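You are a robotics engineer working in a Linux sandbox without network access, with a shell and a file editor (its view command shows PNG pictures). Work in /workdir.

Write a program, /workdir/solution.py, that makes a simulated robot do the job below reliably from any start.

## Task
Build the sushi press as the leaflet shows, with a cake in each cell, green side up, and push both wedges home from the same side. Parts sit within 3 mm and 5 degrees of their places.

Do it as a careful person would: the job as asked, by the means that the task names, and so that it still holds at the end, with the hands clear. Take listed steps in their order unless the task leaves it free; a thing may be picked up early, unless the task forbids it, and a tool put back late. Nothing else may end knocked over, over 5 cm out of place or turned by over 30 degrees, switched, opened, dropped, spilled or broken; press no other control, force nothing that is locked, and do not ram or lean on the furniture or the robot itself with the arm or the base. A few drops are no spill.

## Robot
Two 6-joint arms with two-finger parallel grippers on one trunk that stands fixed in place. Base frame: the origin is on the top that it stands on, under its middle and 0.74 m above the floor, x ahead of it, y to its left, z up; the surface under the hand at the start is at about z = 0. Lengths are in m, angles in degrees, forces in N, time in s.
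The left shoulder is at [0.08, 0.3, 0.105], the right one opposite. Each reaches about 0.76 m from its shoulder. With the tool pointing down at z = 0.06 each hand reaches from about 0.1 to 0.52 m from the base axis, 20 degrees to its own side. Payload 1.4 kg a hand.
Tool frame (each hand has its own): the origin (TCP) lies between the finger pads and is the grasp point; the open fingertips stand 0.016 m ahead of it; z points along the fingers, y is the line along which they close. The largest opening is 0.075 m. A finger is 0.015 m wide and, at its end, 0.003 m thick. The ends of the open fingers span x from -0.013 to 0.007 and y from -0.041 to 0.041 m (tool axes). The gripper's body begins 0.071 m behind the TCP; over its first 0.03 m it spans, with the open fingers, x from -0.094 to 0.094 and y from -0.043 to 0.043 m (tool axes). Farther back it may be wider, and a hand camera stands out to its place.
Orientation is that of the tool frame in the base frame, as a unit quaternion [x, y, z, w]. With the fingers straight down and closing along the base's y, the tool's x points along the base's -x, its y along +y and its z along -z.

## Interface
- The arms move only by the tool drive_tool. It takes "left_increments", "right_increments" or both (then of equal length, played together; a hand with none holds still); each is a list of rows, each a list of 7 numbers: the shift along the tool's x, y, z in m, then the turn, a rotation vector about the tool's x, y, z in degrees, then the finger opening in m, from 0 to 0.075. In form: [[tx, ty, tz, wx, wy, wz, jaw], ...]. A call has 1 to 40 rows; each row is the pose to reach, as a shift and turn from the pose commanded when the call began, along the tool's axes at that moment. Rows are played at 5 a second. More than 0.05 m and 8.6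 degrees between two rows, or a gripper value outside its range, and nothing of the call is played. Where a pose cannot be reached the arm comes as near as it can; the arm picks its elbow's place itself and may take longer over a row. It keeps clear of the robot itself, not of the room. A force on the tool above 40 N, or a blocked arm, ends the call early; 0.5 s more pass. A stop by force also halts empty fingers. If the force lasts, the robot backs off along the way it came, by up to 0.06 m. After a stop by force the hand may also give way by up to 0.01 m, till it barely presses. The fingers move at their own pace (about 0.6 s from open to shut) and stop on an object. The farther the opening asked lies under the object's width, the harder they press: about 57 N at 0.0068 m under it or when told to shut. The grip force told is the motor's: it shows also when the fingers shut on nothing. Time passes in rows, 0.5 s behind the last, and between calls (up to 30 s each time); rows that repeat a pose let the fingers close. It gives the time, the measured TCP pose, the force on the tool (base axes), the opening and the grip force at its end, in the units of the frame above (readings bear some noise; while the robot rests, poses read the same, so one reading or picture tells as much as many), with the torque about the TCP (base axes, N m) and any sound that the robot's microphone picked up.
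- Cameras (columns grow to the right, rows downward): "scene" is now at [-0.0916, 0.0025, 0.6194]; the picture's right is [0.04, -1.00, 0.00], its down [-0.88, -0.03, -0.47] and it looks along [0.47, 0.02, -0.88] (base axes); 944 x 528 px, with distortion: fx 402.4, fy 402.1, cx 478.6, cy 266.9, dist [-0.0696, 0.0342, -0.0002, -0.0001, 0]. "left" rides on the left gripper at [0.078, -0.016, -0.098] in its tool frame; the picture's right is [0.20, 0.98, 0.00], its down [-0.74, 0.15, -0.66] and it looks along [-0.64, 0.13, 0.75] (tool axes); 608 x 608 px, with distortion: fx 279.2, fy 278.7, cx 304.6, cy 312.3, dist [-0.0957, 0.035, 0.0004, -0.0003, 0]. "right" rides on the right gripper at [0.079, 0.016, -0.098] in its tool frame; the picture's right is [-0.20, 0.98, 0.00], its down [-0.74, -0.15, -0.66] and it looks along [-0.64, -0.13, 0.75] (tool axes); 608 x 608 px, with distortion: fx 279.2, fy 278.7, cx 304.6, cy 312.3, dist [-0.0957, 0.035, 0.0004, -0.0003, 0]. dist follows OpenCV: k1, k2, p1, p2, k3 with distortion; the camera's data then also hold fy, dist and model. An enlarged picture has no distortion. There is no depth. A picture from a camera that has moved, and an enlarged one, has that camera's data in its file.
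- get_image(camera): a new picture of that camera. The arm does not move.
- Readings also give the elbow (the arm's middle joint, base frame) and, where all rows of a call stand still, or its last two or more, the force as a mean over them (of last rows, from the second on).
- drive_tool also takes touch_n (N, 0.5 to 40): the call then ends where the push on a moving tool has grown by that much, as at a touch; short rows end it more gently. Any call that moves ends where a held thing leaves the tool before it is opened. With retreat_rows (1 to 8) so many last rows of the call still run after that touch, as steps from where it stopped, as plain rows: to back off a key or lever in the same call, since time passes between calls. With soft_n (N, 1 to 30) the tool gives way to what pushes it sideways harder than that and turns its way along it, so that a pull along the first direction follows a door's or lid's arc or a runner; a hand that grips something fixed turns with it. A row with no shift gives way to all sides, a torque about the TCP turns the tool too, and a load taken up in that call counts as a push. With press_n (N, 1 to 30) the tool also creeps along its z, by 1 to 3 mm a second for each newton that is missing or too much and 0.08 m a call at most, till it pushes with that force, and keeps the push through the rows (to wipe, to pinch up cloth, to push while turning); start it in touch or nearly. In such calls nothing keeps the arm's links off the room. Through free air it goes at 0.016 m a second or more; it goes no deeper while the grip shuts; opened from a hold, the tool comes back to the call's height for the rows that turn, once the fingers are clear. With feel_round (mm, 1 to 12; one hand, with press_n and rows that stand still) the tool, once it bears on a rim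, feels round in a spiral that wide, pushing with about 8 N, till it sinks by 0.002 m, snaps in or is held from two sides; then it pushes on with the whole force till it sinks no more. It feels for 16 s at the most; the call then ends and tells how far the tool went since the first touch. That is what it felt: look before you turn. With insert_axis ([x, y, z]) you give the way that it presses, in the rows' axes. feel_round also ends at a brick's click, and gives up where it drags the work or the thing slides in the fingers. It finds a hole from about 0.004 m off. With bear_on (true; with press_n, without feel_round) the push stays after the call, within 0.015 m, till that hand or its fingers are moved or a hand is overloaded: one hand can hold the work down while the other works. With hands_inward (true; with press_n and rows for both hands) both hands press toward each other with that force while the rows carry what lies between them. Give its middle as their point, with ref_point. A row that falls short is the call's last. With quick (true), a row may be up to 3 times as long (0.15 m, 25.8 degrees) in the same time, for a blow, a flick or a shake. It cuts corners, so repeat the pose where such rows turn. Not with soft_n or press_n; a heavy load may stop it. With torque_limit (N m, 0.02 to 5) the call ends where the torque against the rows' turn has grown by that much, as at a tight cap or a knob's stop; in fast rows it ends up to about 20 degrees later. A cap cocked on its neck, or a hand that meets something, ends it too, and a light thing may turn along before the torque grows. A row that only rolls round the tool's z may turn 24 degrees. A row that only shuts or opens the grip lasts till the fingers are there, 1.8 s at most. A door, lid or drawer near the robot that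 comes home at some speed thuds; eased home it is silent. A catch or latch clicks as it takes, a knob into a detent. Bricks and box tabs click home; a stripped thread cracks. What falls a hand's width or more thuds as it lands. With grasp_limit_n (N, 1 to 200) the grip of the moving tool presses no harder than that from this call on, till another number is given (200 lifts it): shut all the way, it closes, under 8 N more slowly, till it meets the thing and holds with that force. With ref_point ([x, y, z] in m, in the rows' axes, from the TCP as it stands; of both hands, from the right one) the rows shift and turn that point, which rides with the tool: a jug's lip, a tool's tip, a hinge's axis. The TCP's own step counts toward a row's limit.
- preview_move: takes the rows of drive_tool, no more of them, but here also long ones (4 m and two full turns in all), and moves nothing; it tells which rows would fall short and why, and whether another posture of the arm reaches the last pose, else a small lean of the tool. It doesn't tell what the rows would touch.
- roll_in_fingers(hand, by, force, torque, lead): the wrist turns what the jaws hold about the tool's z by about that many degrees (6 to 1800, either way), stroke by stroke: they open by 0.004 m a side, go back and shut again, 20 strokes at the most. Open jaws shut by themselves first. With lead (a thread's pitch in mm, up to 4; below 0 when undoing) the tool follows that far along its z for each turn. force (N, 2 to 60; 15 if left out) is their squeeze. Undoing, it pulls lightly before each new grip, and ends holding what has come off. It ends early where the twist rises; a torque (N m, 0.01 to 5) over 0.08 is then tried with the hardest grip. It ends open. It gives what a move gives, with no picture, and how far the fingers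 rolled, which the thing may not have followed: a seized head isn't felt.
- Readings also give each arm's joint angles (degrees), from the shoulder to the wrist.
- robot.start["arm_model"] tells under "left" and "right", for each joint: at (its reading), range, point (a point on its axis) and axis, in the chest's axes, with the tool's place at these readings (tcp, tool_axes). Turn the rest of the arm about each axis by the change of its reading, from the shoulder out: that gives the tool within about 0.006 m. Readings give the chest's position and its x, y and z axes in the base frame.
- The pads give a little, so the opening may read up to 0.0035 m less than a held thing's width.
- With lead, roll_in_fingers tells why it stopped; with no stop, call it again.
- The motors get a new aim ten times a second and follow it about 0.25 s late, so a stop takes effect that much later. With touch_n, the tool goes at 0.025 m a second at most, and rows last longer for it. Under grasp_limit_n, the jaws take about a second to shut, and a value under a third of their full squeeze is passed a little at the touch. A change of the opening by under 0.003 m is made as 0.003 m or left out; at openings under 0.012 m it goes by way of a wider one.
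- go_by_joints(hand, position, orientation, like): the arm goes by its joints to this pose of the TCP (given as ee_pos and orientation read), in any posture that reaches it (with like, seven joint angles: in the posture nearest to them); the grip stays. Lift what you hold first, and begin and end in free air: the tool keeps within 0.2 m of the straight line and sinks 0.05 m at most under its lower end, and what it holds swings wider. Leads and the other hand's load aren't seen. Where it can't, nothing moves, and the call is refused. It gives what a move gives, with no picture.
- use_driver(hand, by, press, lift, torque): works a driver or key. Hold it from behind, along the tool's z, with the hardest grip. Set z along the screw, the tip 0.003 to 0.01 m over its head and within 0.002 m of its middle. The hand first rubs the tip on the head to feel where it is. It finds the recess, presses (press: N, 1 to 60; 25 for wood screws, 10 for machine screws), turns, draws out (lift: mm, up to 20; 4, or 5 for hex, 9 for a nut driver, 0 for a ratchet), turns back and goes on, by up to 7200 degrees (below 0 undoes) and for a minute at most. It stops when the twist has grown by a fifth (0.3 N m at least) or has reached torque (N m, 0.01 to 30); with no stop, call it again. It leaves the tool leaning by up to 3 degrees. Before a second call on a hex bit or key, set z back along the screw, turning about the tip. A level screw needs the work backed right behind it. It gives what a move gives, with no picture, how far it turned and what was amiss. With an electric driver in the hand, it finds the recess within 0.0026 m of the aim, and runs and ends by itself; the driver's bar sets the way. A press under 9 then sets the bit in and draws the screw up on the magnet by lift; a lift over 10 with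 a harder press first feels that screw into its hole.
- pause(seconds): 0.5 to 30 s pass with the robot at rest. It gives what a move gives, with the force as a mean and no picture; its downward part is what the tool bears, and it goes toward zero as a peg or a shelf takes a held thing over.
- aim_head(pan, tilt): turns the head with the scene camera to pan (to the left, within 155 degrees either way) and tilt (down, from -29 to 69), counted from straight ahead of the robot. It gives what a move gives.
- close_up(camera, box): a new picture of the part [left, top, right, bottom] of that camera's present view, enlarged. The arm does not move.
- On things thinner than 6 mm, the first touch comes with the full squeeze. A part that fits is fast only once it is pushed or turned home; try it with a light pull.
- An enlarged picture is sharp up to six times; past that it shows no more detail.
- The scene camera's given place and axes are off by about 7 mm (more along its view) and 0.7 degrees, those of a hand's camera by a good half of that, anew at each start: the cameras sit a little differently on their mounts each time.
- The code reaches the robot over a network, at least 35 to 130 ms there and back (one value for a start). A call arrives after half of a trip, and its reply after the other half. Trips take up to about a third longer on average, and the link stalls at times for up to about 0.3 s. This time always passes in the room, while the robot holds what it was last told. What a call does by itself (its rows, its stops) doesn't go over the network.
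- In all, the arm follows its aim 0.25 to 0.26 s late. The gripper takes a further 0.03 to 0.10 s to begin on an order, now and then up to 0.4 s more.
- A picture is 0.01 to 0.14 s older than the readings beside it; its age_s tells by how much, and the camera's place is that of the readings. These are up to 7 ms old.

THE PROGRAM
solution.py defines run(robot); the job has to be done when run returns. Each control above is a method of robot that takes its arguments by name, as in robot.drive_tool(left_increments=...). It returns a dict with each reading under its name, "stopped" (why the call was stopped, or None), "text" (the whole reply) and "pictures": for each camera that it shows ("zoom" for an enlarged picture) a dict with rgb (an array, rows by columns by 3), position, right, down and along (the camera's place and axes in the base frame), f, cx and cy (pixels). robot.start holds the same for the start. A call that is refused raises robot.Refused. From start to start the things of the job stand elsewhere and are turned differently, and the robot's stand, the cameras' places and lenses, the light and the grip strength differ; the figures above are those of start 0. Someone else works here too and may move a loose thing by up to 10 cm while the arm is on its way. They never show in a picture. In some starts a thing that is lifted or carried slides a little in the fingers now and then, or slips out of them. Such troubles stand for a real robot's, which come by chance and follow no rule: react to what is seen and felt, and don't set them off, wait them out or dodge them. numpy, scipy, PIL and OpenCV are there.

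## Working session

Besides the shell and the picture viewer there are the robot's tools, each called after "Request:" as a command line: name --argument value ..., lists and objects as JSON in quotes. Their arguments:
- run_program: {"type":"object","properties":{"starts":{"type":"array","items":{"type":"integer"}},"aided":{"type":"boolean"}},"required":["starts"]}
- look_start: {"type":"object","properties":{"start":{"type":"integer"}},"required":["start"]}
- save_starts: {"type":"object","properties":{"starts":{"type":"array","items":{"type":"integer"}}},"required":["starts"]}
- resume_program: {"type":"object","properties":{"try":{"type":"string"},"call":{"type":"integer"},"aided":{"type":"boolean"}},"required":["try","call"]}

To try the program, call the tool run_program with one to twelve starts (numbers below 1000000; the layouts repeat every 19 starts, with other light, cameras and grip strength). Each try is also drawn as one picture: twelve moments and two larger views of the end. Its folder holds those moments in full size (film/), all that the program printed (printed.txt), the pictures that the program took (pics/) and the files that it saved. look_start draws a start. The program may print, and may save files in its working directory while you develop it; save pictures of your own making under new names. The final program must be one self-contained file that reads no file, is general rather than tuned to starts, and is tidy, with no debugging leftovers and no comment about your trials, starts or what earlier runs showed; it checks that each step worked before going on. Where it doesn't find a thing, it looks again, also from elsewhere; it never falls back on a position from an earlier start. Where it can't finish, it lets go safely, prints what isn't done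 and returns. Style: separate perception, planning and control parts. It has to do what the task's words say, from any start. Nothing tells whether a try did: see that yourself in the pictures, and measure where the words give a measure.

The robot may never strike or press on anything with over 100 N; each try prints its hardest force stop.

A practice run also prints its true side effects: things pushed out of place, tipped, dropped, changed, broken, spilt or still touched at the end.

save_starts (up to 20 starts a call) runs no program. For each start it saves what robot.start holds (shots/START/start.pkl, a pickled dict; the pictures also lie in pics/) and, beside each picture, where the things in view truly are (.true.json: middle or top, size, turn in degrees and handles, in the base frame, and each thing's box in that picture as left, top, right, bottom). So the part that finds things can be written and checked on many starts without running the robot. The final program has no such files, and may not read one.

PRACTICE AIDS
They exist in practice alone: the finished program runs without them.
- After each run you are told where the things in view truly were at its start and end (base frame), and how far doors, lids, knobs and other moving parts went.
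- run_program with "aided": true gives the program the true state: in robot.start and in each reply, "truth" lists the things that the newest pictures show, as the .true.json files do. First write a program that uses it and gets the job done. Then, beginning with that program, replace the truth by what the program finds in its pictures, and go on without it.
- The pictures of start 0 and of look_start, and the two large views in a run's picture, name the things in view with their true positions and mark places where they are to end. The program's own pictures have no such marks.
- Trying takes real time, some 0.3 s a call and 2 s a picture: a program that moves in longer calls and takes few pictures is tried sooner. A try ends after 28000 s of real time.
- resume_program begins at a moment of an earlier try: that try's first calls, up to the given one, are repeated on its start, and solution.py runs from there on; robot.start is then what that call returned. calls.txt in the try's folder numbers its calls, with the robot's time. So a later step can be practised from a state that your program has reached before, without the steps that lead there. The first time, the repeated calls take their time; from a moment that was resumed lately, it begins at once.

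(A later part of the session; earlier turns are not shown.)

Request:
run_program --starts '[3]'

```text
start 3: the program ran to its end; ended at 18 s after 11 calls; force stops 0; side effects: none; picture: runs/004_start3/film.png
truly, at the start (base frame, m): sushi press base middle [0.375, 0.01, 0.07], turned -90.0 degrees; long mould wall middle [0.265, 0.312, 0.03], turned -90.0 degrees; thick end wall middle [0.554, 0.351, 0.019], turned 136.0 degrees; thin divider middle [0.423, 0.342, 0.027], turned 0.0 degrees; long mould wall middle [0.323, 0.312, 0.03], turned -90.0 degrees; thick end wall middle [0.209, 0.101, 0.019], turned 85.0 degrees; thin divider middle [0.423, 0.282, 0.027], turned 0.0 degrees; knotweed sushi cake middle [0.161, -0.188, 0.02], turned 12.0 degrees; knotweed sushi cake middle [0.47, -0.332, 0.023], turned 85.0 degrees; knotweed sushi cake middle [0.396, -0.361, 0.023], turned -4.0 degrees; pressing lid middle [0.321, -0.3, 0.027], turned -97.0 degrees; cross bar middle [0.293, -0.482, 0.007], turned 179.0 degrees; wedge middle [0.249, 0.018, 0.01], turned -72.0 degrees; sushi mould board middle [0.365, 0.312, 0.008], turned -90.0 degrees; sushi cake board middle [0.33, -0.308, 0.004], turned -91.0 degrees; sushi press leaflet middle [0.624, 0.02, 0.133], turned -87.0 degrees
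truly, at the end (base frame, m): sushi press base middle [0.375, 0.01, 0.07], turned -90.0 degrees; long mould wall middle [0.265, 0.312, 0.03], turned -90.0 degrees; thick end wall middle [0.554, 0.351, 0.019], turned 136.0 degrees; thin divider middle [0.423, 0.342, 0.027], turned 0.0 degrees; long mould wall middle [0.323, 0.312, 0.03], turned -90.0 degrees; thick end wall middle [0.209, 0.101, 0.019], turned 85.0 degrees; thin divider middle [0.423, 0.282, 0.027], turned 0.0 degrees; knotweed sushi cake middle [0.161, -0.188, 0.02], turned 12.0 degrees; knotweed sushi cake middle [0.47, -0.332, 0.023], turned 85.0 degrees; knotweed sushi cake middle [0.396, -0.361, 0.023], turned -4.0 degrees; pressing lid middle [0.321, -0.3, 0.027], turned -97.0 degrees; cross bar middle [0.293, -0.482, 0.007], turned 179.0 degrees; wedge middle [0.249, 0.018, 0.01], turned -72.0 degrees; sushi cake board middle [0.33, -0.308, 0.004], turned -91.0 degrees; sushi mould board middle [0.365, 0.312, 0.008], turned -90.0 degrees; sushi press leaflet middle [0.624, 0.02, 0.133], turned -87.0 degrees
1302]
right_orientation: [0.001, 1.0, 0.002, 0.003]
right_contact_force: [0.8, 1.2, -1.3]
right_moment: [-0.01, 0.02, 0.05]
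right_gripper_width: 0.075
right_gripper_force: 0.0
right_joint angles: [0.2, 24.9, 0.0, 72.8, 81.9, 89.8, 0.3]
right_elbow: [0.1907, -0.2991, 0.344]
chest position: [-0.0, 0.0001, 0.1051]
chest axes: [[1.0, 0.0, 0.0], [0.0, 1.0, 0.0], [0.0, 0.0, 1.0]]
head pan, tilt: [-4.8, 50.9]
== still40 2.70s pics [] stopped None
time_s: 16.6
left_ee_pos: [0.3005, 0.1987, 0.1299]
left_orientation: [0.003, 1.0, -0.003, 0.0]
left_contact_force: [0.2, 0.3, 0.7]
left_mean force: [0.92, -0.37, 0.43]
left_moment: [-0.02, -0.01, -0.04]
left_gripper_width: 0.075
left_gripper_force: 0.1
left_joint angles: [19.4, 6.3, 0.0, 96.8, 76.7, 89.6, 19.1]
left_elbow: [0.1059, 0.284, 0.3667]
right_ee_pos: [0.3997, -0.298, 0.1302]
right_orientation: [0.001, 1.0, 0.002, 0.003]
right_contact_force: [0.6, 1.0, 0.7]
right_mean force: [0.08, 0.01, -0.01]
right_moment: [0.01, 0.02, 0.0]
right_gripper_width: 0.075
right_gripper_force: 0.1
right_joint angles: [0.2, 24.9, 0.0, 72.8, 81.9, 89.8, 0.3]
right_elbow: [0.1907, -0.2991, 0.344]
left joints allow a turn about the tool's z of: [140.0, -100.0]
chest position: [-0.0, 0.0001, 0.1051]
chest axes: [[1.0, 0.0, 0.0], [0.0, 1.0, 0.0], [0.0, 0.0, 1.0]]
head pan, tilt: [-4.8, 50.9]
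== img 1.27s pics ['left'] stopped None
taken
== cu 0.82s pics ['zoom'] stopped None
2.92 times; it has an f, cx and cy of its own
{'position': array([0.2215, 0.1841, 0.2274]), 'right': array([-0.1971,  0.9804, -0.0064]), 'down': array([0.7387, 0.1529, 0.6564]), 'along': array([ 0.6445,  0.1246, -0.7544]), 'f': 814.6, 'cx': 318.0, 'cy': 495.3, 'age_s': 0.031, 'rgb': (608, 608, 3)}
== head 0.47s pics [] stopped None
time_s: 18.1
left_ee_pos: [0.3005, 0.1987, 0.1299]
left_orientation: [0.003, 1.0, -0.003, 0.0]
left_contact_force: [0.5, -0.3, 0.5]
left_moment: [0.01, -0.01, -0.04]
left_gripper_width: 0.075
left_gripper_force: 0.1
left_joint angles: [19.4, 6.3, 0.0, 96.8, 76.7, 89.6, 19.1]
left_elbow: [0.1059, 0.284, 0.3667]
right_ee_pos: [0.3997, -0.298, 0.1302]
right_orientation: [0.001, 1.0, 0.002, 0.003]
right_contact_force: [0.6, -0.2, 0.1]
right_moment: [-0.03, -0.01, 0.0]
right_gripper_width: 0.075
right_gripper_force: 0.0
right_joint angles: [0.2, 24.9, 0.0, 72.8, 81.9, 89.8, 0.3]
right_elbow: [0.1907, -0.2991, 0.344]
chest position: [-0.0, 0.0001, 0.1051]
chest axes: [[1.0, 0.0, 0.0], [0.0, 1.0, 0.0], [0.0, 0.0, 1.0]]
head pan, tilt: [9.9, 50.1]
```

```bash
cd /workdir; grep -v '^right_\|^chest' runs/004*/printed.txt | cut -c1-600; cat runs/004*/calls.txt; ls runs/004*/pics
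```

```text
== prev 0.11s pics [] stopped None
every row is in reach
== prev 0.14s pics [] stopped None
left hand would fall short: row 1, 2 (row 1: joint 4 at its end (1 is at the shoulder); short by 0.079 m and 0.0 degrees; no clear posture reaches the last pose from here)
== still 0.36s pics [] stopped None
time_s: 1.0
left_ee_pos: [0.397, 0.2976, 0.132]
left_orientation: [-0.001, 1.0, -0.003, -0.001]
left_contact_force: [-0.2, -0.8, -0.1]
left_mean force: [-0.33, 0.01, -0.41]
left_moment: [0.01, -0.01, 0.02]
left_gripper_width: 0.075
left_gripper_force: 0.0
left_joint angles: [0.2, 24.8, 0.0, 72.7, 82.6, 89.7, 0.4]
left_elbow: [0.191, 0.2991, 0.345]
left joints allow a turn about the tool's z of: [120.0, -120.0]
head pan, tilt: [-4.8, 50.9]
== x 0.67s pics [] stopped None
time_s: 2.6
left_ee_pos: [0.3476, 0.2978, 0.1312]
left_orientation: [-0.002, 1.0, -0.003, -0.003]
left_contact_force: [1.3, 0.3, 0.5]
left_moment: [-0.05, -0.01, 0.01]
left_gripper_width: 0.075
left_gripper_force: 0.1
left_joint angles: [0.2, 13.2, 0.0, 88.4, 78.6, 89.7, 0.4]
left_elbow: [0.14, 0.2998, 0.362]
left joints allow a turn about the tool's z of: [120.0, -120.0]
head pan, tilt: [-4.8, 50.9]
== -x 0.67s pics [] stopped None
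time_s: 4.3
left_ee_pos: [0.3969, 0.2971, 0.1318]
left_orientation: [-0.001, 1.0, -0.003, -0.001]
left_contact_force: [-3.4, -0.2, -1.4]
left_moment: [-0.01, 0.03, -0.03]
left_gripper_width: 0.075
left_gripper_force: 0.0
left_joint angles: [0.3, 24.7, 0.0, 72.9, 82.4, 89.7, 0.4]
left_elbow: [0.1898, 0.2991, 0.3449]
left joints allow a turn about the tool's z of: [120.0, -120.0]
head pan, tilt: [-4.8, 50.9]
== pause 0.88s pics [] stopped None
time_s: 6.9
left_ee_pos: [0.3971, 0.2972, 0.1319]
left_orientation: [-0.001, 1.0, -0.003, 0.0]
left_contact_force: [-1.5, 0.3, -1.1]
left_mean force: [-1.57, 0.15, -0.65]
left_moment: [0.01, 0.02, 0.03]
left_gripper_width: 0.075
left_gripper_force: 0.1
left_joint angles: [0.3, 24.7, 0.0, 72.9, 82.4, 89.7, 0.4]
left_elbow: [0.1898, 0.2991, 0.3449]
head pan, tilt: [-4.8, 50.9]
== gbj 1.00s pics [] stopped None
time_s: 8.0
left_ee_pos: [0.3014, 0.1991, 0.1303]
left_orientation: [0.003, 1.0, -0.003, 0.002]
left_contact_force: [1.6, -0.8, 0.6]
left_moment: [-0.09, -0.01, -0.06]
left_gripper_width: 0.075
left_gripper_force: 0.0
left_joint angles: [19.4, 6.4, 0.0, 96.6, 76.7, 89.7, 19.1]
left_elbow: [0.1069, 0.284, 0.3669]
head pan, tilt: [-4.8, 50.9]
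== still40 2.70s pics [] stopped None
time_s: 16.6
left_ee_pos: [0.3005, 0.1987, 0.1299]
left_orientation: [0.003, 1.0, -0.003, 0.0]
left_contact_force: [0.2, 0.3, 0.7]
left_mean force: [0.92, -0.37, 0.43]
left_moment: [-0.02, -0.01, -0.04]
left_gripper_width: 0.075
left_gripper_force: 0.1
left_joint angles: [19.4, 6.3, 0.0, 96.8, 76.7, 89.6, 19.1]
left_elbow: [0.1059, 0.284, 0.3667]
left joints allow a turn about the tool's z of: [140.0, -100.0]
head pan, tilt: [-4.8, 50.9]
== img 1.27s pics ['left'] stopped None
taken
== cu 0.82s pics ['zoom'] stopped None
2.92 times; it has an f, cx and cy of its own
{'position': array([0.2215, 0.1841, 0.2274]), 'right': array([-0.1971,  0.9804, -0.0064]), 'down': array([0.7387, 0.1529, 0.6564]), 'along': array([ 0.6445,  0.1246, -0.7544]), 'f': 814.6, 'cx': 318.0, 'cy': 495.3, 'age_s': 0.031, 'rgb': (608, 608, 3)}
== head 0.47s pics [] stopped None
time_s: 18.1
left_ee_pos: [0.3005, 0.1987, 0.1299]
left_orientation: [0.003, 1.0, -0.003, 0.0]
left_contact_force: [0.5, -0.3, 0.5]
left_moment: [0.01, -0.01, -0.04]
left_gripper_width: 0.075
left_gripper_force: 0.1
left_joint angles: [19.4, 6.3, 0.0, 96.8, 76.7, 89.6, 19.1]
left_elbow: [0.1059, 0.284, 0.3667]
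head pan, tilt: [9.9, 50.1]
1 0.1 s preview_move
2 0.2 s preview_move
3 1.0 s drive_tool
4 2.6 s drive_tool
5 4.3 s drive_tool
6 6.9 s pause
7 8.0 s go_by_joints
8 16.6 s drive_tool
9 16.7 s get_image
10 16.8 s close_up
11 18.1 s aim_head
000_left.json
000_left.png
000_right.json
000_right.png
000_scene.json
000_scene.png
011_left.json
011_left.png
012_zoom.json
012_zoom.png
```

```bash
cd /workdir; python3 - <<'E'
import pickle,numpy as np
from scipy.spatial.transform import Rotation as R
np.set_printoptions(precision=4,suppress=True,linewidth=200)
for side in('left','right'):
  out=[]
  for s in range(19):
    d=pickle.load(open(f'shots/{s}/start.pkl','rb'))
    m=d['arm_model'][side]
    idx=[0,1,3,4,5,6]
    q=np.array(m['at'])[idx];P=np.array(m['point'])[idx];A=np.array(m['axis'])[idx]
    tcp=np.array(m['tcp']);Rt=np.array(m['tool_axes']).T
    # unwind to q = (0,0,90,0,90,0)
    q0=np.array([0,0,90,0,90,0])
    for j in range(6):
        r=R.from_rotvec(A[j]/np.linalg.norm(A[j])*np.radians(q0[j]-q[j]))
        P[j+1:]=r.apply(P[j+1:]-P[j])+P[j] if j<5 else P[j+1:]
        A[j+1:]=r.apply(A[j+1:]) if j<5 else A[j+1:]
        tcp=r.apply(tcp-P[j])+P[j];Rt=r.as_matrix()@Rt
    out.append(np.vstack([P,A,tcp,Rt]))
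    p=d['pictures'][side]
    Rt=R.from_quat(d[side+'_orientation']).as_matrix()
    print(side,s,Rt.T@(p['position']-d[side+'_ee_pos']),Rt.T@p['along'],Rt.T@p['right'],p['f'],p['fy'],p['cx'],p['cy'],p['dist'], d['pictures']['scene']['f']) if s<4 else 0
  out=np.array(out);print(out.mean(0));print(out.std(0).max())
E
```

```text
left 0 [ 0.0786 -0.0164 -0.0975] [-0.6417  0.1325  0.7553] [ 0.2018  0.9794 -0.0003] 279.2 278.7 304.6 312.3 [-0.0957  0.035   0.0004 -0.0003  0.    ] 402.4
left 1 [ 0.0786 -0.0167 -0.0973] [-0.6444  0.1319  0.7532] [0.2016 0.9795 0.001 ] 279.2 278.7 304.6 312.3 [-0.0957  0.035   0.0004 -0.0003  0.    ] 382.0
left 2 [ 0.0789 -0.0162 -0.0975] [-0.6428  0.1342  0.7542] [ 0.203   0.9791 -0.001 ] 279.2 278.7 304.6 312.3 [-0.0957  0.035   0.0004 -0.0003  0.    ] 351.4
left 3 [ 0.0785 -0.0163 -0.0971] [-0.6427  0.1345  0.7542] [ 0.2029  0.9792 -0.0018] 279.2 278.7 304.6 312.3 [-0.0957  0.035   0.0004 -0.0003  0.    ] 406.0
[[ 0.06    0.3    -0.0409]
 [ 0.08    0.3     0.    ]
 [ 0.08    0.3     0.264 ]
 [ 0.325   0.3     0.324 ]
 [ 0.399   0.3     0.3635]
 [ 0.4343  0.3     0.324 ]
 [ 0.      0.     -1.    ]
 [-0.      1.      0.    ]
 [-0.      1.     -0.    ]
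 [-0.      1.     -0.    ]
 [-0.     -0.      1.    ]
 [-1.      0.     -0.    ]
 [ 0.5653  0.3     0.28  ]
 [ 0.      0.      1.    ]
 [-0.      1.     -0.    ]
 [-1.     -0.      0.    ]]
0.00011015342319943509
right 0 [ 0.0783  0.0159 -0.098 ] [-0.6424 -0.1339  0.7544] [-0.203   0.9792  0.001 ] 279.2 278.7 304.6 312.3 [-0.0957  0.035   0.0004 -0.0003  0.    ] 402.4
right 1 [ 0.0778  0.0166 -0.0978] [-0.6426 -0.1343  0.7544] [-0.2027  0.9793  0.0016] 279.2 278.7 304.6 312.3 [-0.0957  0.035   0.0004 -0.0003  0.    ] 382.0
right 2 [ 0.0787  0.016  -0.0979] [-0.6426 -0.1338  0.7544] [-0.2037  0.979   0.0001] 279.2 278.7 304.6 312.3 [-0.0957  0.035   0.0004 -0.0003  0.    ] 351.4
right 3 [ 0.0788  0.016  -0.0978] [-0.643  -0.1339  0.754 ] [-0.2037  0.979   0.0002] 279.2 278.7 304.6 312.3 [-0.0957  0.035   0.0004 -0.0003  0.    ] 406.0
[[ 0.06   -0.3    -0.0409]
 [ 0.08   -0.3     0.    ]
 [ 0.08   -0.3     0.264 ]
 [ 0.325  -0.3     0.324 ]
 [ 0.399  -0.3     0.3635]
 [ 0.4343 -0.3     0.324 ]
 [ 0.      0.      1.    ]
 [ 0.      1.      0.    ]
 [ 0.      1.     -0.    ]
 [ 0.      1.     -0.    ]
 [-0.     -0.     -1.    ]
 [ 1.      0.      0.    ]
 [ 0.5653 -0.3     0.28  ]
 [-0.     -0.      1.    ]
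 [-0.      1.      0.    ]
 [-1.      0.      0.    ]]
9.869350047705736e-05
```

```bash
cd /workdir; mkdir -p src exp; cat > src/10_geometry.py <<'E'
import math
import time

import cv2
import numpy as np
from scipy import ndimage
from scipy.spatial import ConvexHull
from scipy.spatial.transform import Rotation

# ======================================================================================
# Geometry
# ======================================================================================
MM = 0.001
DEG = math.pi / 180
X, Y, Z = np.eye(3)


def unit(v):
    v = np.asarray(v, float)
    return v / max(np.linalg.norm(v), 1e-12)


def rotation(vector):
    return cv2.Rodrigues(np.asarray(vector, float))[0]


def rotation_vector(matrix):
    return Rotation.from_matrix(matrix).as_rotvec()


def pose(position=(0, 0, 0), turn=None):
    T = np.eye(4)
    T[:3, 3] = position
    if turn is not None:
        T[:3, :3] = turn
    return T


def shift(x=0.0, y=0.0, z=0.0):
    return pose((x, y, z))


def turn(axis, angle):
    return pose(turn=rotation(np.asarray(axis, float) * angle))


def inverse(T):
    return pose(-T[:3, :3].T @ T[:3, 3], T[:3, :3].T)


def apply(T, points):
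    return np.asarray(points) @ T[:3, :3].T + T[:3, 3]


def from_twist(v):
    return pose(v[:3], rotation(v[3:]))


def to_twist(T):
    return np.r_[T[:3, 3], rotation_vector(T[:3, :3])]


def distance(A, B):
    """Shift (m) and turn (rad) between two poses."""
    cosine = (np.trace(A[:3, :3].T @ B[:3, :3]) - 1) / 2
    return float(np.linalg.norm(A[:3, 3] - B[:3, 3])), math.acos(min(1.0, max(-1.0, cosine)))


def blend(A, B, share):
    spin = rotation_vector(A[:3, :3].T @ B[:3, :3])
    return pose(A[:3, 3] + share * (B[:3, 3] - A[:3, 3]), A[:3, :3] @ rotation(share * spin))


def line(A, B, step, angle_step):
    """Poses along the straight way from A (left out) to B."""
    length, angle = distance(A, B)
    count = max(1, math.ceil(length / step - 1e-6), math.ceil(angle / angle_step - 1e-6))
    return [blend(A, B, (i + 1) / count) for i in range(count)]


def moved(T, offset):
    return pose(T[:3, 3] + offset, T[:3, :3])


def frame(position, z, y):
    """The pose whose z axis is given and whose y axis is as near as it can be to the given one."""
    z = unit(z)
    x = unit(np.cross(y, z))
    return pose(position, np.column_stack([x, np.cross(z, x), z]))

E
cat > src/40_kinematics.py <<'E'

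# ======================================================================================
# Planning: arm kinematics
# ======================================================================================
SIDES = ('left', 'right')
ARM_FOOT = {'left': np.array([0.06, 0.3, 0.105]), 'right': np.array([0.06, -0.3, 0.105])}
SHOULDER, UPPER_ARM, FOREARM, WRIST = 0.02, 0.264, (0.245, 0.06), 0.074
TOOL_IN_WRIST = pose((0.1663, 0, -0.044), np.array([[0, 0, 1.0], [0, 1, 0], [-1, 0, 0]]))
JOINT_AXES = (Z, Y, Y, Y, Z, X)
JOINT_OFFSETS = np.array([[0, 0, 0], [SHOULDER, 0, 0], [0, 0, UPPER_ARM], [FOREARM[0], 0, FOREARM[1]],
                          [WRIST, 0, 0], [0, 0, 0]])
JOINT_LOW = np.array([-146, -88, -88, -88, -88, -118]) * DEG
JOINT_HIGH = np.array([146, 118, 85, 88, 88, 118]) * DEG


def link_poses(side, q):
    """Poses of the six links and, last, of the tool."""
    T, poses = pose(ARM_FOOT[side]), []
    for offset, axis, angle in zip(JOINT_OFFSETS, JOINT_AXES, q):
        T = T @ pose(offset, rotation(axis * angle))
        poses.append(T)
    return poses + [T @ TOOL_IN_WRIST]


def tool_pose(side, q):
    return link_poses(side, q)[-1]


def joint_angles(side, T):
    """The elbow-up joint angles of a tool pose, whatever their limits; None when it is too far."""
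    W = T @ inverse(TOOL_IN_WRIST)
    px, py, pz = W[:3, 3] - ARM_FOOT[side]
    yaw = math.atan2(py, px)
    M = rotation(-yaw * Z) @ W[:3, :3]
    swing = math.asin(max(-1.0, min(1.0, M[1, 0])))
    pitch = math.atan2(-M[2, 0], M[0, 0])
    roll = math.atan2(-M[1, 2], M[1, 1])
    r = math.hypot(px, py) - SHOULDER - WRIST * math.cos(pitch)
    h = pz + WRIST * math.sin(pitch)
    fore, reach = math.hypot(*FOREARM), math.hypot(r, h)
    if not 0.03 < reach < UPPER_ARM + fore:
        return None
    lean = math.atan2(r, h) - math.acos((UPPER_ARM ** 2 + reach ** 2 - fore ** 2) / (2 * UPPER_ARM * reach))
    dip = (math.atan2(UPPER_ARM * math.cos(lean) - h, r - UPPER_ARM * math.sin(lean))
           + math.atan2(FOREARM[1], FOREARM[0]))
    return np.array([yaw, lean, dip - lean, pitch - dip, swing, roll])


def joint_margin(q):
    return -1.0 if q is None else float(min((q - JOINT_LOW).min(), (JOINT_HIGH - q).min()))

E
cat > exp/basic.py <<'E'

import pickle
class Rig:
    def __init__(s, robot):
        s.r=robot; s.last=robot.start; s.log=[]; s.jaw={k:0.075 for k in SIDES}
        s.cmd={k:s.read(k) for k in SIDES}
    def read(s,side):
        return pose(s.last[side+'_ee_pos'],Rotation.from_quat(s.last[side+'_orientation']).as_matrix())
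    def note(s,kind,r,**kw):
        s.log.append(dict(kind=kind,r={k:v for k,v in r.items() if k!='text'},state={k:v for k,v in s.last.items() if k not in('pictures','text')},**kw))
    def path(s,side,poses,jaw=None,**kw):
        if jaw is not None: s.jaw[side]=jaw
        for i in range(0,len(poses),40):
            rows=[]
            for P in poses[i:i+40]:
                v=to_twist(inverse(s.cmd[side])@P)
                rows.append([*map(float,v[:3]),*map(float,v[3:]/DEG),s.jaw[side]])
            s.last=s.r.drive_tool(**{side+'_increments':rows},**kw)
            s.cmd[side]=poses[i:i+40][-1]
            s.note('move',s.last,side=side,cmd=s.cmd[side])
            if s.last['stopped']: print('STOP',s.last['stopped']); s.cmd[side]=s.read(side); break
    def to(s,side,T,step=0.03,**kw): s.path(side,line(s.cmd[side],T,step,8*DEG),**kw)
    def joints(s,side,T):
        q0=joint_angles(side,s.cmd[side]); q1=joint_angles(side,T)
        assert joint_margin(q1)>0,(side,q1/DEG if q1 is not None else None)
        n=2
        while True:
            P=[tool_pose(side,q0+(q1-q0)*i/n) for i in range(n+1)]
            d=np.array([distance(a,b) for a,b in zip(P,P[1:])]).max(0)
            if d[0]<0.04 and d[1]<8.3*DEG: break
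            n+=1
        s.path(side,P[1:])
    def pic(s,cam,tag=''):
        r=s.r.get_image(camera=cam); s.note('pic',r,cam=cam,tag=tag); return r['pictures'][cam]
    def zoom(s,cam,box,tag=''):
        r=s.r.close_up(camera=cam,box=[int(b) for b in box]); s.note('pic',r,cam=cam,tag=tag); return r['pictures']['zoom']
    def head(s,pan,tilt):
        s.last=s.r.aim_head(pan=pan,tilt=tilt)
    def save(s):
        pickle.dump(s.log,open('log.pkl','wb'))
def proj(p,P):
    d=np.atleast_2d(P)-p['position']
    x=d@p['right']/(d@p['along']); y=d@p['down']/(d@p['along'])
    if 'dist' in p:
        k=p['dist']; r2=x*x+y*y; f=1+k[0]*r2+k[1]*r2*r2; x=x*f;y=y*f
    return np.c_[p['cx']+p['f']*x,p['cy']+p.get('fy',p['f'])*y]
def box_of(p,P,m=5):
    u=proj(p,P); h,w=p['rgb'].shape[:2]
    return [max(0,u[:,0].min()-m),max(0,u[:,1].min()-m),min(w,u[:,0].max()+m),min(h,u[:,1].max()+m)]
def cube(c,r):
    return np.array(c)+np.array([[i,j,k] for i in(-1,1) for j in(-1,1) for k in(-1,1)])*r
E
cat > exp/e1.py <<'E'
def run(robot):
    g=Rig(robot)
    for side in SIDES: print(joint_angles(side,g.read(side))/DEG, robot.start[side+'_joint angles'])
    g.head(0,35)
    sc=g.pic('scene')
    cam=sc['position']
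    # gripper shown to the head camera from three sides
    c=np.array([0.36,0.0,0.33])
    view=unit(c-cam)
    zdir=-Y
    for name,ydir in (('side',view),('front',np.cross(view,Y)),('side2',-view),('back',-np.cross(view,Y))):
        for jaw in (0.075,):
            T=frame(c+np.array([0,-0.05,0]),zdir,ydir)
            q=joint_angles('left',T)
            print(name,q/DEG)
            if joint_margin(q)<0.01: continue
            g.joints('left',T)
            g.zoom('scene',box_of(sc,cube(c+[0,0.05,0],np.array([0.06,0.12,0.06]))),tag=name)
            g.path('left',[T]*4,jaw=0.0)
            g.zoom('scene',box_of(sc,cube(c+[0,0.05,0],np.array([0.06,0.12,0.06]))),tag=name+'_shut')
            g.pic('left',tag='shut')
            g.path('left',[T]*4,jaw=0.075)
    g.pic('scene')
    g.save()
E
cat > mk.sh <<'E'
#!/bin/bash
cat "$@" > /workdir/solution.py
E
chmod +x mk.sh; ./mk.sh src/10* src/40* exp/basic.py exp/e1.py; python3 - <<'E'
import sys; sys.path.insert(0,'/workdir')
from solution import *
np.set_printoptions(precision=1,suppress=True)
rng=np.random.default_rng(0)
for i in range(5):
    q=rng.uniform(-.8,.8,6); print(np.abs(joint_angles('left',tool_pose('left',q))-q).max())
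for r in (.15,.2,.25,.3,.35,.4,.45,.5,.55):
  o=[]
  for roll in (0,90):
    zs=[z for z in np.arange(0,.25,.005) if joint_margin(joint_angles('left',frame((0.06+r,.3,z),-Z,Y)@turn(Z,roll*DEG)))>0]
    o.append((min(zs),max(zs)) if zs else None)
  print(r,o)
E
```

```text
3.141592653589793
2.220446049250313e-16
1.1102230246251565e-15
1.1102230246251565e-15
3.3306690738754696e-16
0.15 [(np.float64(0.0), np.float64(0.165)), (np.float64(0.0), np.float64(0.155))]
0.2 [(np.float64(0.0), np.float64(0.17500000000000002)), (np.float64(0.0), np.float64(0.17))]
0.25 [(np.float64(0.0), np.float64(0.17500000000000002)), (np.float64(0.0), np.float64(0.17500000000000002))]
0.3 [(np.float64(0.0), np.float64(0.165)), (np.float64(0.0), np.float64(0.17500000000000002))]
0.35 [(np.float64(0.0), np.float64(0.145)), (np.float64(0.0), np.float64(0.165))]
0.4 [(np.float64(0.0), np.float64(0.11)), (np.float64(0.0), np.float64(0.14))]
0.45 [(np.float64(0.0), np.float64(0.05)), (np.float64(0.0), np.float64(0.1))]
0.5 [None, (np.float64(0.0), np.float64(0.035))]
0.55 [None, None]
```

Request:
run_program --starts '[6]' --aided true

```text
start 6: the program ran to its end; ended at 16 s after 15 calls; force stops 0; side effects: none; picture: runs/005_start6/film.png
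truly, at the start (base frame, m): sushi press base middle [0.375, -0.04, 0.07], turned -90.0 degrees; long mould wall middle [0.285, 0.267, 0.03], turned -84.0 degrees; thick end wall middle [0.169, 0.342, 0.019], turned -130.0 degrees; thin divider middle [0.439, 0.313, 0.027], turned 6.0 degrees; long mould wall middle [0.343, 0.273, 0.03], turned -84.0 degrees; thick end wall middle [0.254, 0.054, 0.019], turned -90.0 degrees; thin divider middle [0.445, 0.253, 0.027], turned 6.0 degrees; knotweed sushi cake middle [0.141, -0.132, 0.015], turned -119.0 degrees; knotweed sushi cake middle [0.485, -0.258, 0.023], turned 176.0 degrees; knotweed sushi cake middle [0.263, -0.537, 0.015], turned -102.0 degrees; pressing lid middle [0.353, -0.298, 0.027], turned -91.0 degrees; cross bar middle [0.373, -0.445, 0.015], turned -1.0 degrees; wedge middle [0.265, -0.134, 0.01], turned 46.0 degrees; wedge middle [0.466, -0.123, 0.01], turned -177.0 degrees; sushi mould board middle [0.385, 0.277, 0.008], turned -84.0 degrees; sushi cake board middle [0.375, -0.337, 0.004], turned -91.0 degrees
truly, at the end (base frame, m): sushi press base middle [0.375, -0.04, 0.07], turned -90.0 degrees; long mould wall middle [0.285, 0.267, 0.03], turned -84.0 degrees; thick end wall middle [0.169, 0.342, 0.019], turned -130.0 degrees; thin divider middle [0.439, 0.313, 0.027], turned 6.0 degrees; long mould wall middle [0.343, 0.273, 0.03], turned -84.0 degrees; thick end wall middle [0.254, 0.054, 0.019], turned -90.0 degrees; thin divider middle [0.445, 0.253, 0.027], turned 6.0 degrees; knotweed sushi cake middle [0.141, -0.132, 0.015], turned -119.0 degrees; knotweed sushi cake middle [0.485, -0.258, 0.023], turned 176.0 degrees; knotweed sushi cake middle [0.263, -0.537, 0.015], turned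 -102.0 degrees; pressing lid middle [0.353, -0.298, 0.027], turned -91.0 degrees; cross bar middle [0.373, -0.445, 0.015], turned -1.0 degrees; wedge middle [0.265, -0.134, 0.01], turned 46.0 degrees; wedge middle [0.466, -0.123, 0.01], turned -177.0 degrees; sushi cake board middle [0.375, -0.337, 0.004], turned -91.0 degrees; sushi press leaflet middle [0.639, -0.04, 0.133], turned -90.0 degrees
[ -0.3117667   24.77191037 -15.89301837  80.89119172  -0.11311239
  -0.42658517] [0.3, 24.8, 0.0, 74.1, 80.9, 89.9, 0.4]
[  0.19369432  24.90521649 -17.25755972  82.4663164    0.11520609
   0.42276255] [0.2, 24.9, 0.0, 72.7, 82.5, 89.9, 0.4]
side [-29.33473592   6.24969457   8.10170355 -14.35139811 -60.66526408
 -37.66354726]
front [-34.71288569  -5.08797673  21.36517136 -16.27719463 -55.28711431
  52.33645274]
side2 [-33.92519211  -1.31696438  32.08092824 -30.76396387 -56.07480789
 142.33645274]
back [ -28.75071709    9.48015934   18.57511353  -28.05527287  -61.24928291
 -127.66354726]
```

```bash
cd /workdir; cat > dev/tile.py <<'E'
import sys,cv2,numpy as np
def tile(ims,cols,scale=1.0,gamma=1.0):
    h=max(i.shape[0] for i in ims);w=max(i.shape[1] for i in ims)
    ims=[cv2.copyMakeBorder(i,0,h-i.shape[0],0,w-i.shape[1],0) for i in ims]
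    while len(ims)%cols: ims.append(ims[0]*0)
    m=np.vstack([np.hstack(ims[i:i+cols]) for i in range(0,len(ims),cols)])
    if gamma!=1: m=(255*(m/255.)**gamma).astype(np.uint8)
    return cv2.resize(m,None,fx=scale,fy=scale,interpolation=cv2.INTER_AREA) if scale!=1 else m
if __name__=='__main__':
    cols,scale,gamma=int(sys.argv[1]),float(sys.argv[2]),float(sys.argv[3])
    cv2.imwrite('/workdir/dev/a.png',tile([cv2.imread(f) for f in sys.argv[4:]],cols,scale,gamma))
E
ls runs/005*/pics; python3 dev/tile.py 2 0.9 0.6 runs/005*/pics/*zoom.png
```

```text
000_left.json
000_left.png
000_right.json
000_right.png
000_scene.json
000_scene.png
002_scene.json
002_scene.png
004_zoom.json
004_zoom.png
007_zoom.json
007_zoom.png
008_left.json
008_left.png
011_zoom.json
011_zoom.png
014_zoom.json
014_zoom.png
015_left.json
015_left.png
017_scene.json
017_scene.png
```

View /workdir/dev/a.png

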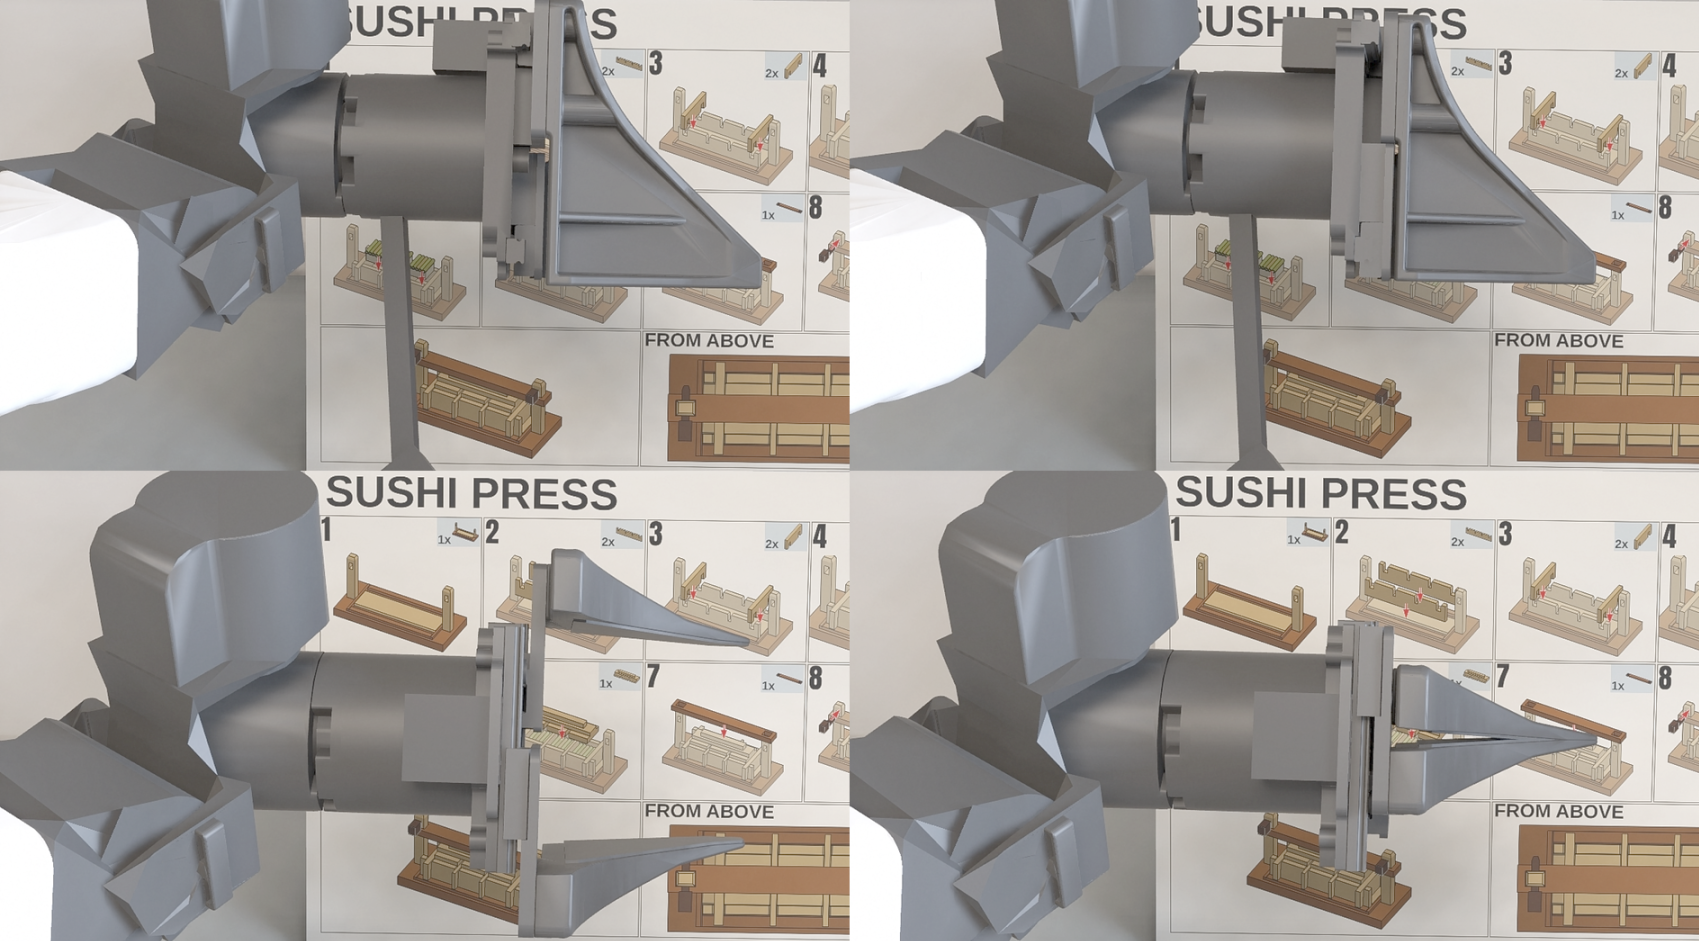

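```bash
cd /workdir; cat > dev/g1.py <<'E'
import sys; sys.path.insert(0,'/workdir'); sys.path.insert(0,'/workdir/dev')
from solution import *
from tile import tile
import glob
L=pickle.load(open(glob.glob('runs/005*/log.pkl')[0],'rb'))
out=[]
for e in L:
    if e['kind']=='pic' and e['tag'] in('side_shut','front','front_shut'):
        p=e['r']['pictures']['zoom']; st=e['state']
        T=pose(st['left_ee_pos'],Rotation.from_quat(st['left_orientation']).as_matrix())
        # rectify to tool plane, 4 px per mm
        zz,aa=np.meshgrid(np.arange(-200,30,.25),np.arange(-110,100,.25) if 'side' in e['tag'] else np.arange(-80,80,.25))
        P=np.stack([aa,0*aa-0,zz],-1) if 'side' in e['tag'] else np.stack([0*aa-44,aa,zz],-1)
        u=proj(p,apply(T,P.reshape(-1,3)*MM)).reshape(*aa.shape,2).astype(np.float32)
        im=cv2.remap(p['rgb'][...,::-1],u[...,0],u[...,1],cv2.INTER_LINEAR)
        im=(255*(im/255.)**.6).astype(np.uint8).copy()
        for z in range(-200,30,20):
            x=(z+200)*4; cv2.line(im,(x,0),(x,2000),(0,0,255),1); cv2.putText(im,str(z),(x+2,12),0,.45,(255,0,0))
        for a in range(-100,100,20):
            y=int((a-aa[0,0])*4); cv2.line(im,(0,y),(2000,y),(0,0,255),1); cv2.putText(im,str(a),(2,y-2),0,.45,(255,0,0))
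        out.append(im)
cv2.imwrite('dev/a.png',tile(out[:2],2))
E
python3 dev/g1.py
```

```text
(no output)
```

View /workdir/dev/a.png

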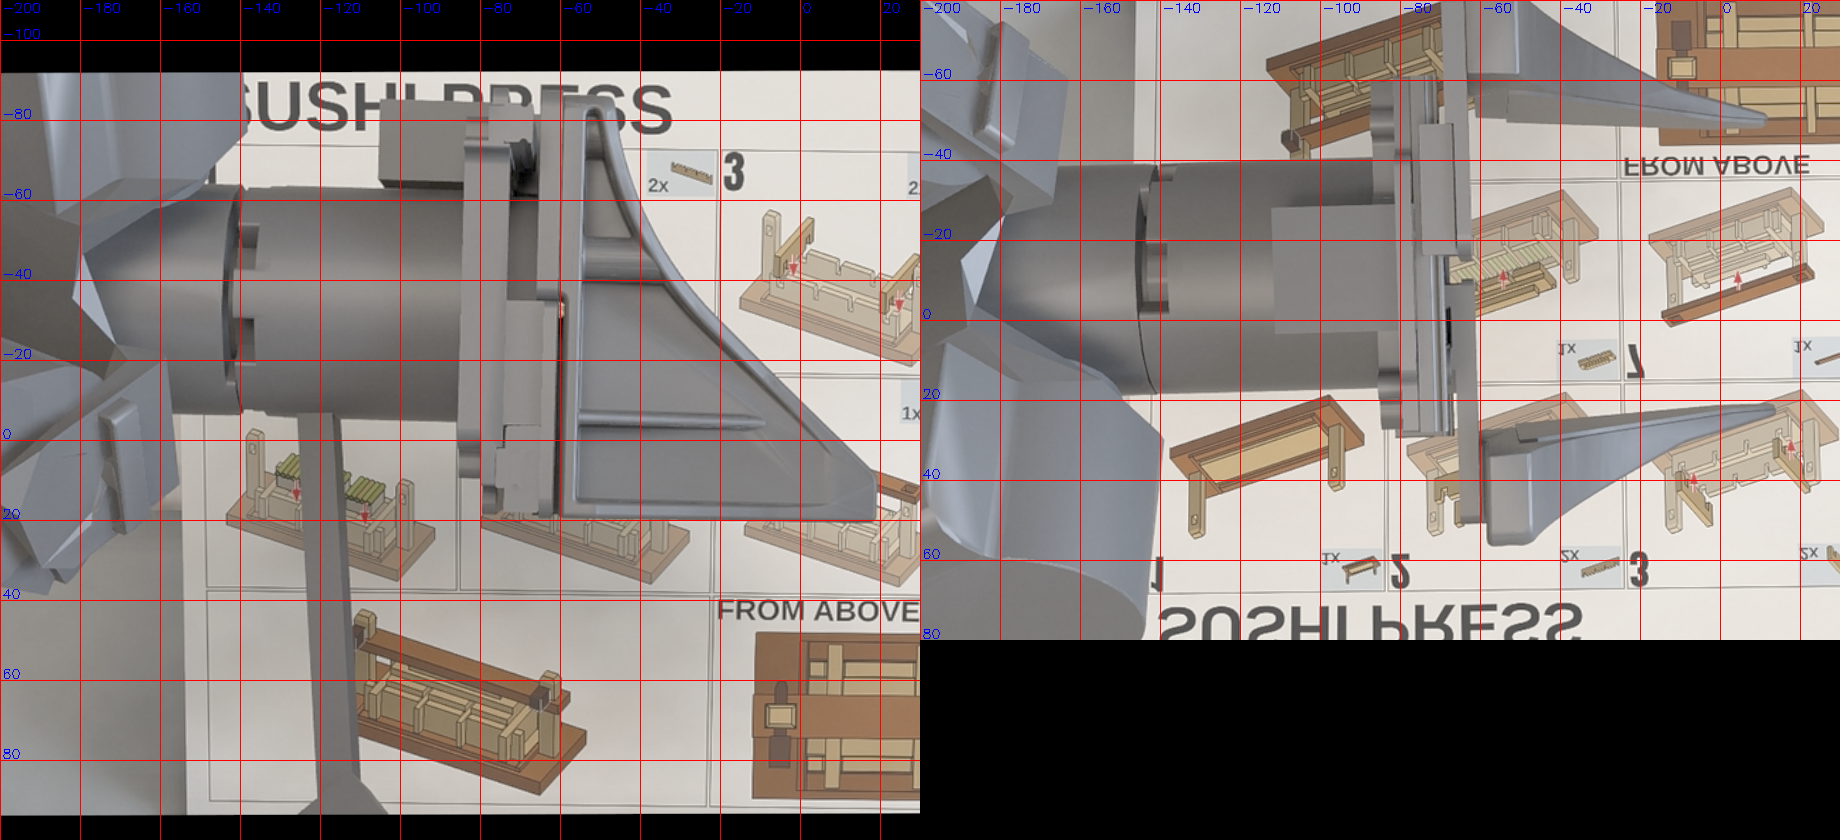

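```bash
cd /workdir; cat > exp/e2.py <<'E'
def run(robot):
    g=Rig(robot)
    tr={}
    for t in robot.start['truth']: tr.setdefault(t['name'],[]).append(t)
    for side,s in (('left',1),('right',-1)):
        g.to(side,frame((0.36,0.3*s,0.15),-Z,Y))
        g.joints(side,tool_pose(side,np.array([100*s,-30,40,60,0,0])*DEG))
    g.head(0,50)
    sc=g.pic('scene','all')
    b=np.array(tr['sushi press base'][0]['centre'])
    def z(c,r,tag): g.zoom('scene',box_of(sc,cube(c,np.array(r)),2),tag)
    z(b,[.06,.14,.07],'base')
    z(b+[0,.09,-.05],[.06,.06,.02],'baseL'); z(b+[0,-.09,-.05],[.06,.06,.02],'baseR')
    z(b+[0,.125,.04],[.02,.02,.03],'postL'); z(b+[0,-.125,.04],[.02,.02,.03],'postR')
    z([0.58,-0.14,0.05],[.02,.09,.03],'plan')
    for n in ('long mould wall','thick end wall','thin divider','pressing lid','cross bar','wedge','knotweed sushi cake'):
        for t in tr[n][:2]:
            a=t['yaw']*DEG
            P=apply(pose(t['centre'],rotation(Z*a)),cube([0,0,0],np.array(t['size'])/2+.005))
            g.zoom('scene',box_of(sc,P,2),n)
    pickle.dump(robot.start['truth'],open('truth.pkl','wb'))
    # hand views round the press
    rng=np.random.default_rng(1)
    for side,s in (('left',1),('right',-1)):
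        g.joints(side,tool_pose(side,np.array([-20*s,-10,10,60,0,0])*DEG))
        n=0
        while n<22:
            p=b+np.array([rng.uniform(-.12,.08),rng.uniform(-.12,.16)*s,rng.uniform(.11,.17)])
            zd=unit([rng.uniform(-.3,.7),rng.uniform(-.7,.3)*s,-1])
            T=frame(p,zd,Y)@turn(Z,rng.uniform(-180,180)*DEG)
            q=joint_angles(side,T)
            if joint_margin(q)<4*DEG: continue
            cam=apply(T,[0.078,0,-0.098]); al=T[:3,:3]@unit([-.64,-.13*-s,.75])
            fw=unit(b-[0,0,.04]-cam)
            if fw@al<.8 or fw@(T[:3,:3]@X)<-.62: continue
            q0=joint_angles(side,g.cmd[side])
            pts=np.array([[0,0,.016],[.1,0,-.1],[-.1,.07,-.05],[-.1,-.07,-.05]])
            W=np.concatenate([apply(tool_pose(side,q0+(q-q0)*k/10),pts) for k in range(11)])
            if W[:,2].min()<.155 or W[:,0].max()>.55: continue
            g.joints(side,T); g.path(side,[T]*2); g.pic(side,'cal'); n+=1
            if n%4==0: g.zoom('scene',box_of(sc,cube(p+[0,0,.03],.09),2),'hand_'+side)
        g.joints(side,tool_pose(side,np.array([-20*s,-10,10,60,0,0])*DEG))
        g.joints(side,tool_pose(side,np.array([100*s,-30,40,60,0,0])*DEG))
    g.save()
E
./mk.sh src/10* src/40* exp/basic.py exp/e2.py; python3 - <<'E'
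import sys; sys.path.insert(0,'/workdir')
from solution import *
for q in ([100,-30,40,60,0,0],[-20,-10,10,60,0,0]): print(tool_pose('left',np.array(q)*DEG)[:3,3])
E
```

```text
[0.02864995 0.47779498 0.10931835]
[0.34303707 0.19698293 0.19488334]
```

Request:
run_program --starts '[6]' --aided true

```text
start 6: the program ran to its end; ended at 223 s after 172 calls; force stops 0; side effects: none; picture: runs/006_start6/film.png
truly, at the start (base frame, m): sushi press base middle [0.375, -0.04, 0.07], turned -90.0 degrees; long mould wall middle [0.285, 0.267, 0.03], turned -84.0 degrees; thick end wall middle [0.169, 0.342, 0.019], turned -130.0 degrees; thin divider middle [0.439, 0.313, 0.027], turned 6.0 degrees; long mould wall middle [0.343, 0.273, 0.03], turned -84.0 degrees; thick end wall middle [0.254, 0.054, 0.019], turned -90.0 degrees; thin divider middle [0.445, 0.253, 0.027], turned 6.0 degrees; knotweed sushi cake middle [0.141, -0.132, 0.015], turned -119.0 degrees; knotweed sushi cake middle [0.485, -0.258, 0.023], turned 176.0 degrees; knotweed sushi cake middle [0.263, -0.537, 0.015], turned -102.0 degrees; pressing lid middle [0.353, -0.298, 0.027], turned -91.0 degrees; cross bar middle [0.373, -0.445, 0.015], turned -1.0 degrees; wedge middle [0.265, -0.134, 0.01], turned 46.0 degrees; wedge middle [0.466, -0.123, 0.01], turned -177.0 degrees; sushi mould board middle [0.385, 0.277, 0.008], turned -84.0 degrees; sushi cake board middle [0.375, -0.337, 0.004], turned -91.0 degrees
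truly, at the end (base frame, m): sushi press base middle [0.375, -0.04, 0.07], turned -90.0 degrees; long mould wall middle [0.285, 0.267, 0.03], turned -84.0 degrees; thick end wall middle [0.169, 0.342, 0.019], turned -130.0 degrees; thin divider middle [0.439, 0.313, 0.027], turned 6.0 degrees; long mould wall middle [0.343, 0.273, 0.03], turned -84.0 degrees; thick end wall middle [0.254, 0.054, 0.019], turned -90.0 degrees; thin divider middle [0.445, 0.253, 0.027], turned 6.0 degrees; knotweed sushi cake middle [0.141, -0.132, 0.015], turned -119.0 degrees; knotweed sushi cake middle [0.485, -0.258, 0.023], turned 176.0 degrees; pressing lid middle [0.353, -0.298, 0.027], turned -91.0 degrees; cross bar middle [0.373, -0.445, 0.015], turned -1.0 degrees; wedge middle [0.265, -0.134, 0.01], turned 46.0 degrees; wedge middle [0.466, -0.123, 0.01], turned -177.0 degrees; blue tea bowl middle [0.123, -0.738, 0.023], turned -90.0 degrees; blue tea bowl middle [0.027, -0.77, 0.023], turned -90.0 degrees; side-handled teapot middle [0.078, -0.853, 0.031], turned -90.0 degrees
```

```bash
cd /workdir; ls runs/006*/pics | grep png | head -24 | tr '\n' ' '; cd runs/006*/pics; python3 /workdir/dev/tile.py 2 1 1 $(ls *scene.png | tail -1) $(ls *zoom.png | sed -n '2p;3p;4p;5p;6p')
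```

```text
000_left.png 000_right.png 000_scene.png 007_scene.png 008_zoom.png 009_zoom.png 010_zoom.png 011_zoom.png 012_zoom.png 013_zoom.png 014_zoom.png 015_zoom.png 016_zoom.png 017_zoom.png 018_zoom.png 019_zoom.png 020_zoom.png 021_zoom.png 022_zoom.png 023_zoom.png 024_zoom.png 025_zoom.png 030_left.png 034_left.png 
```

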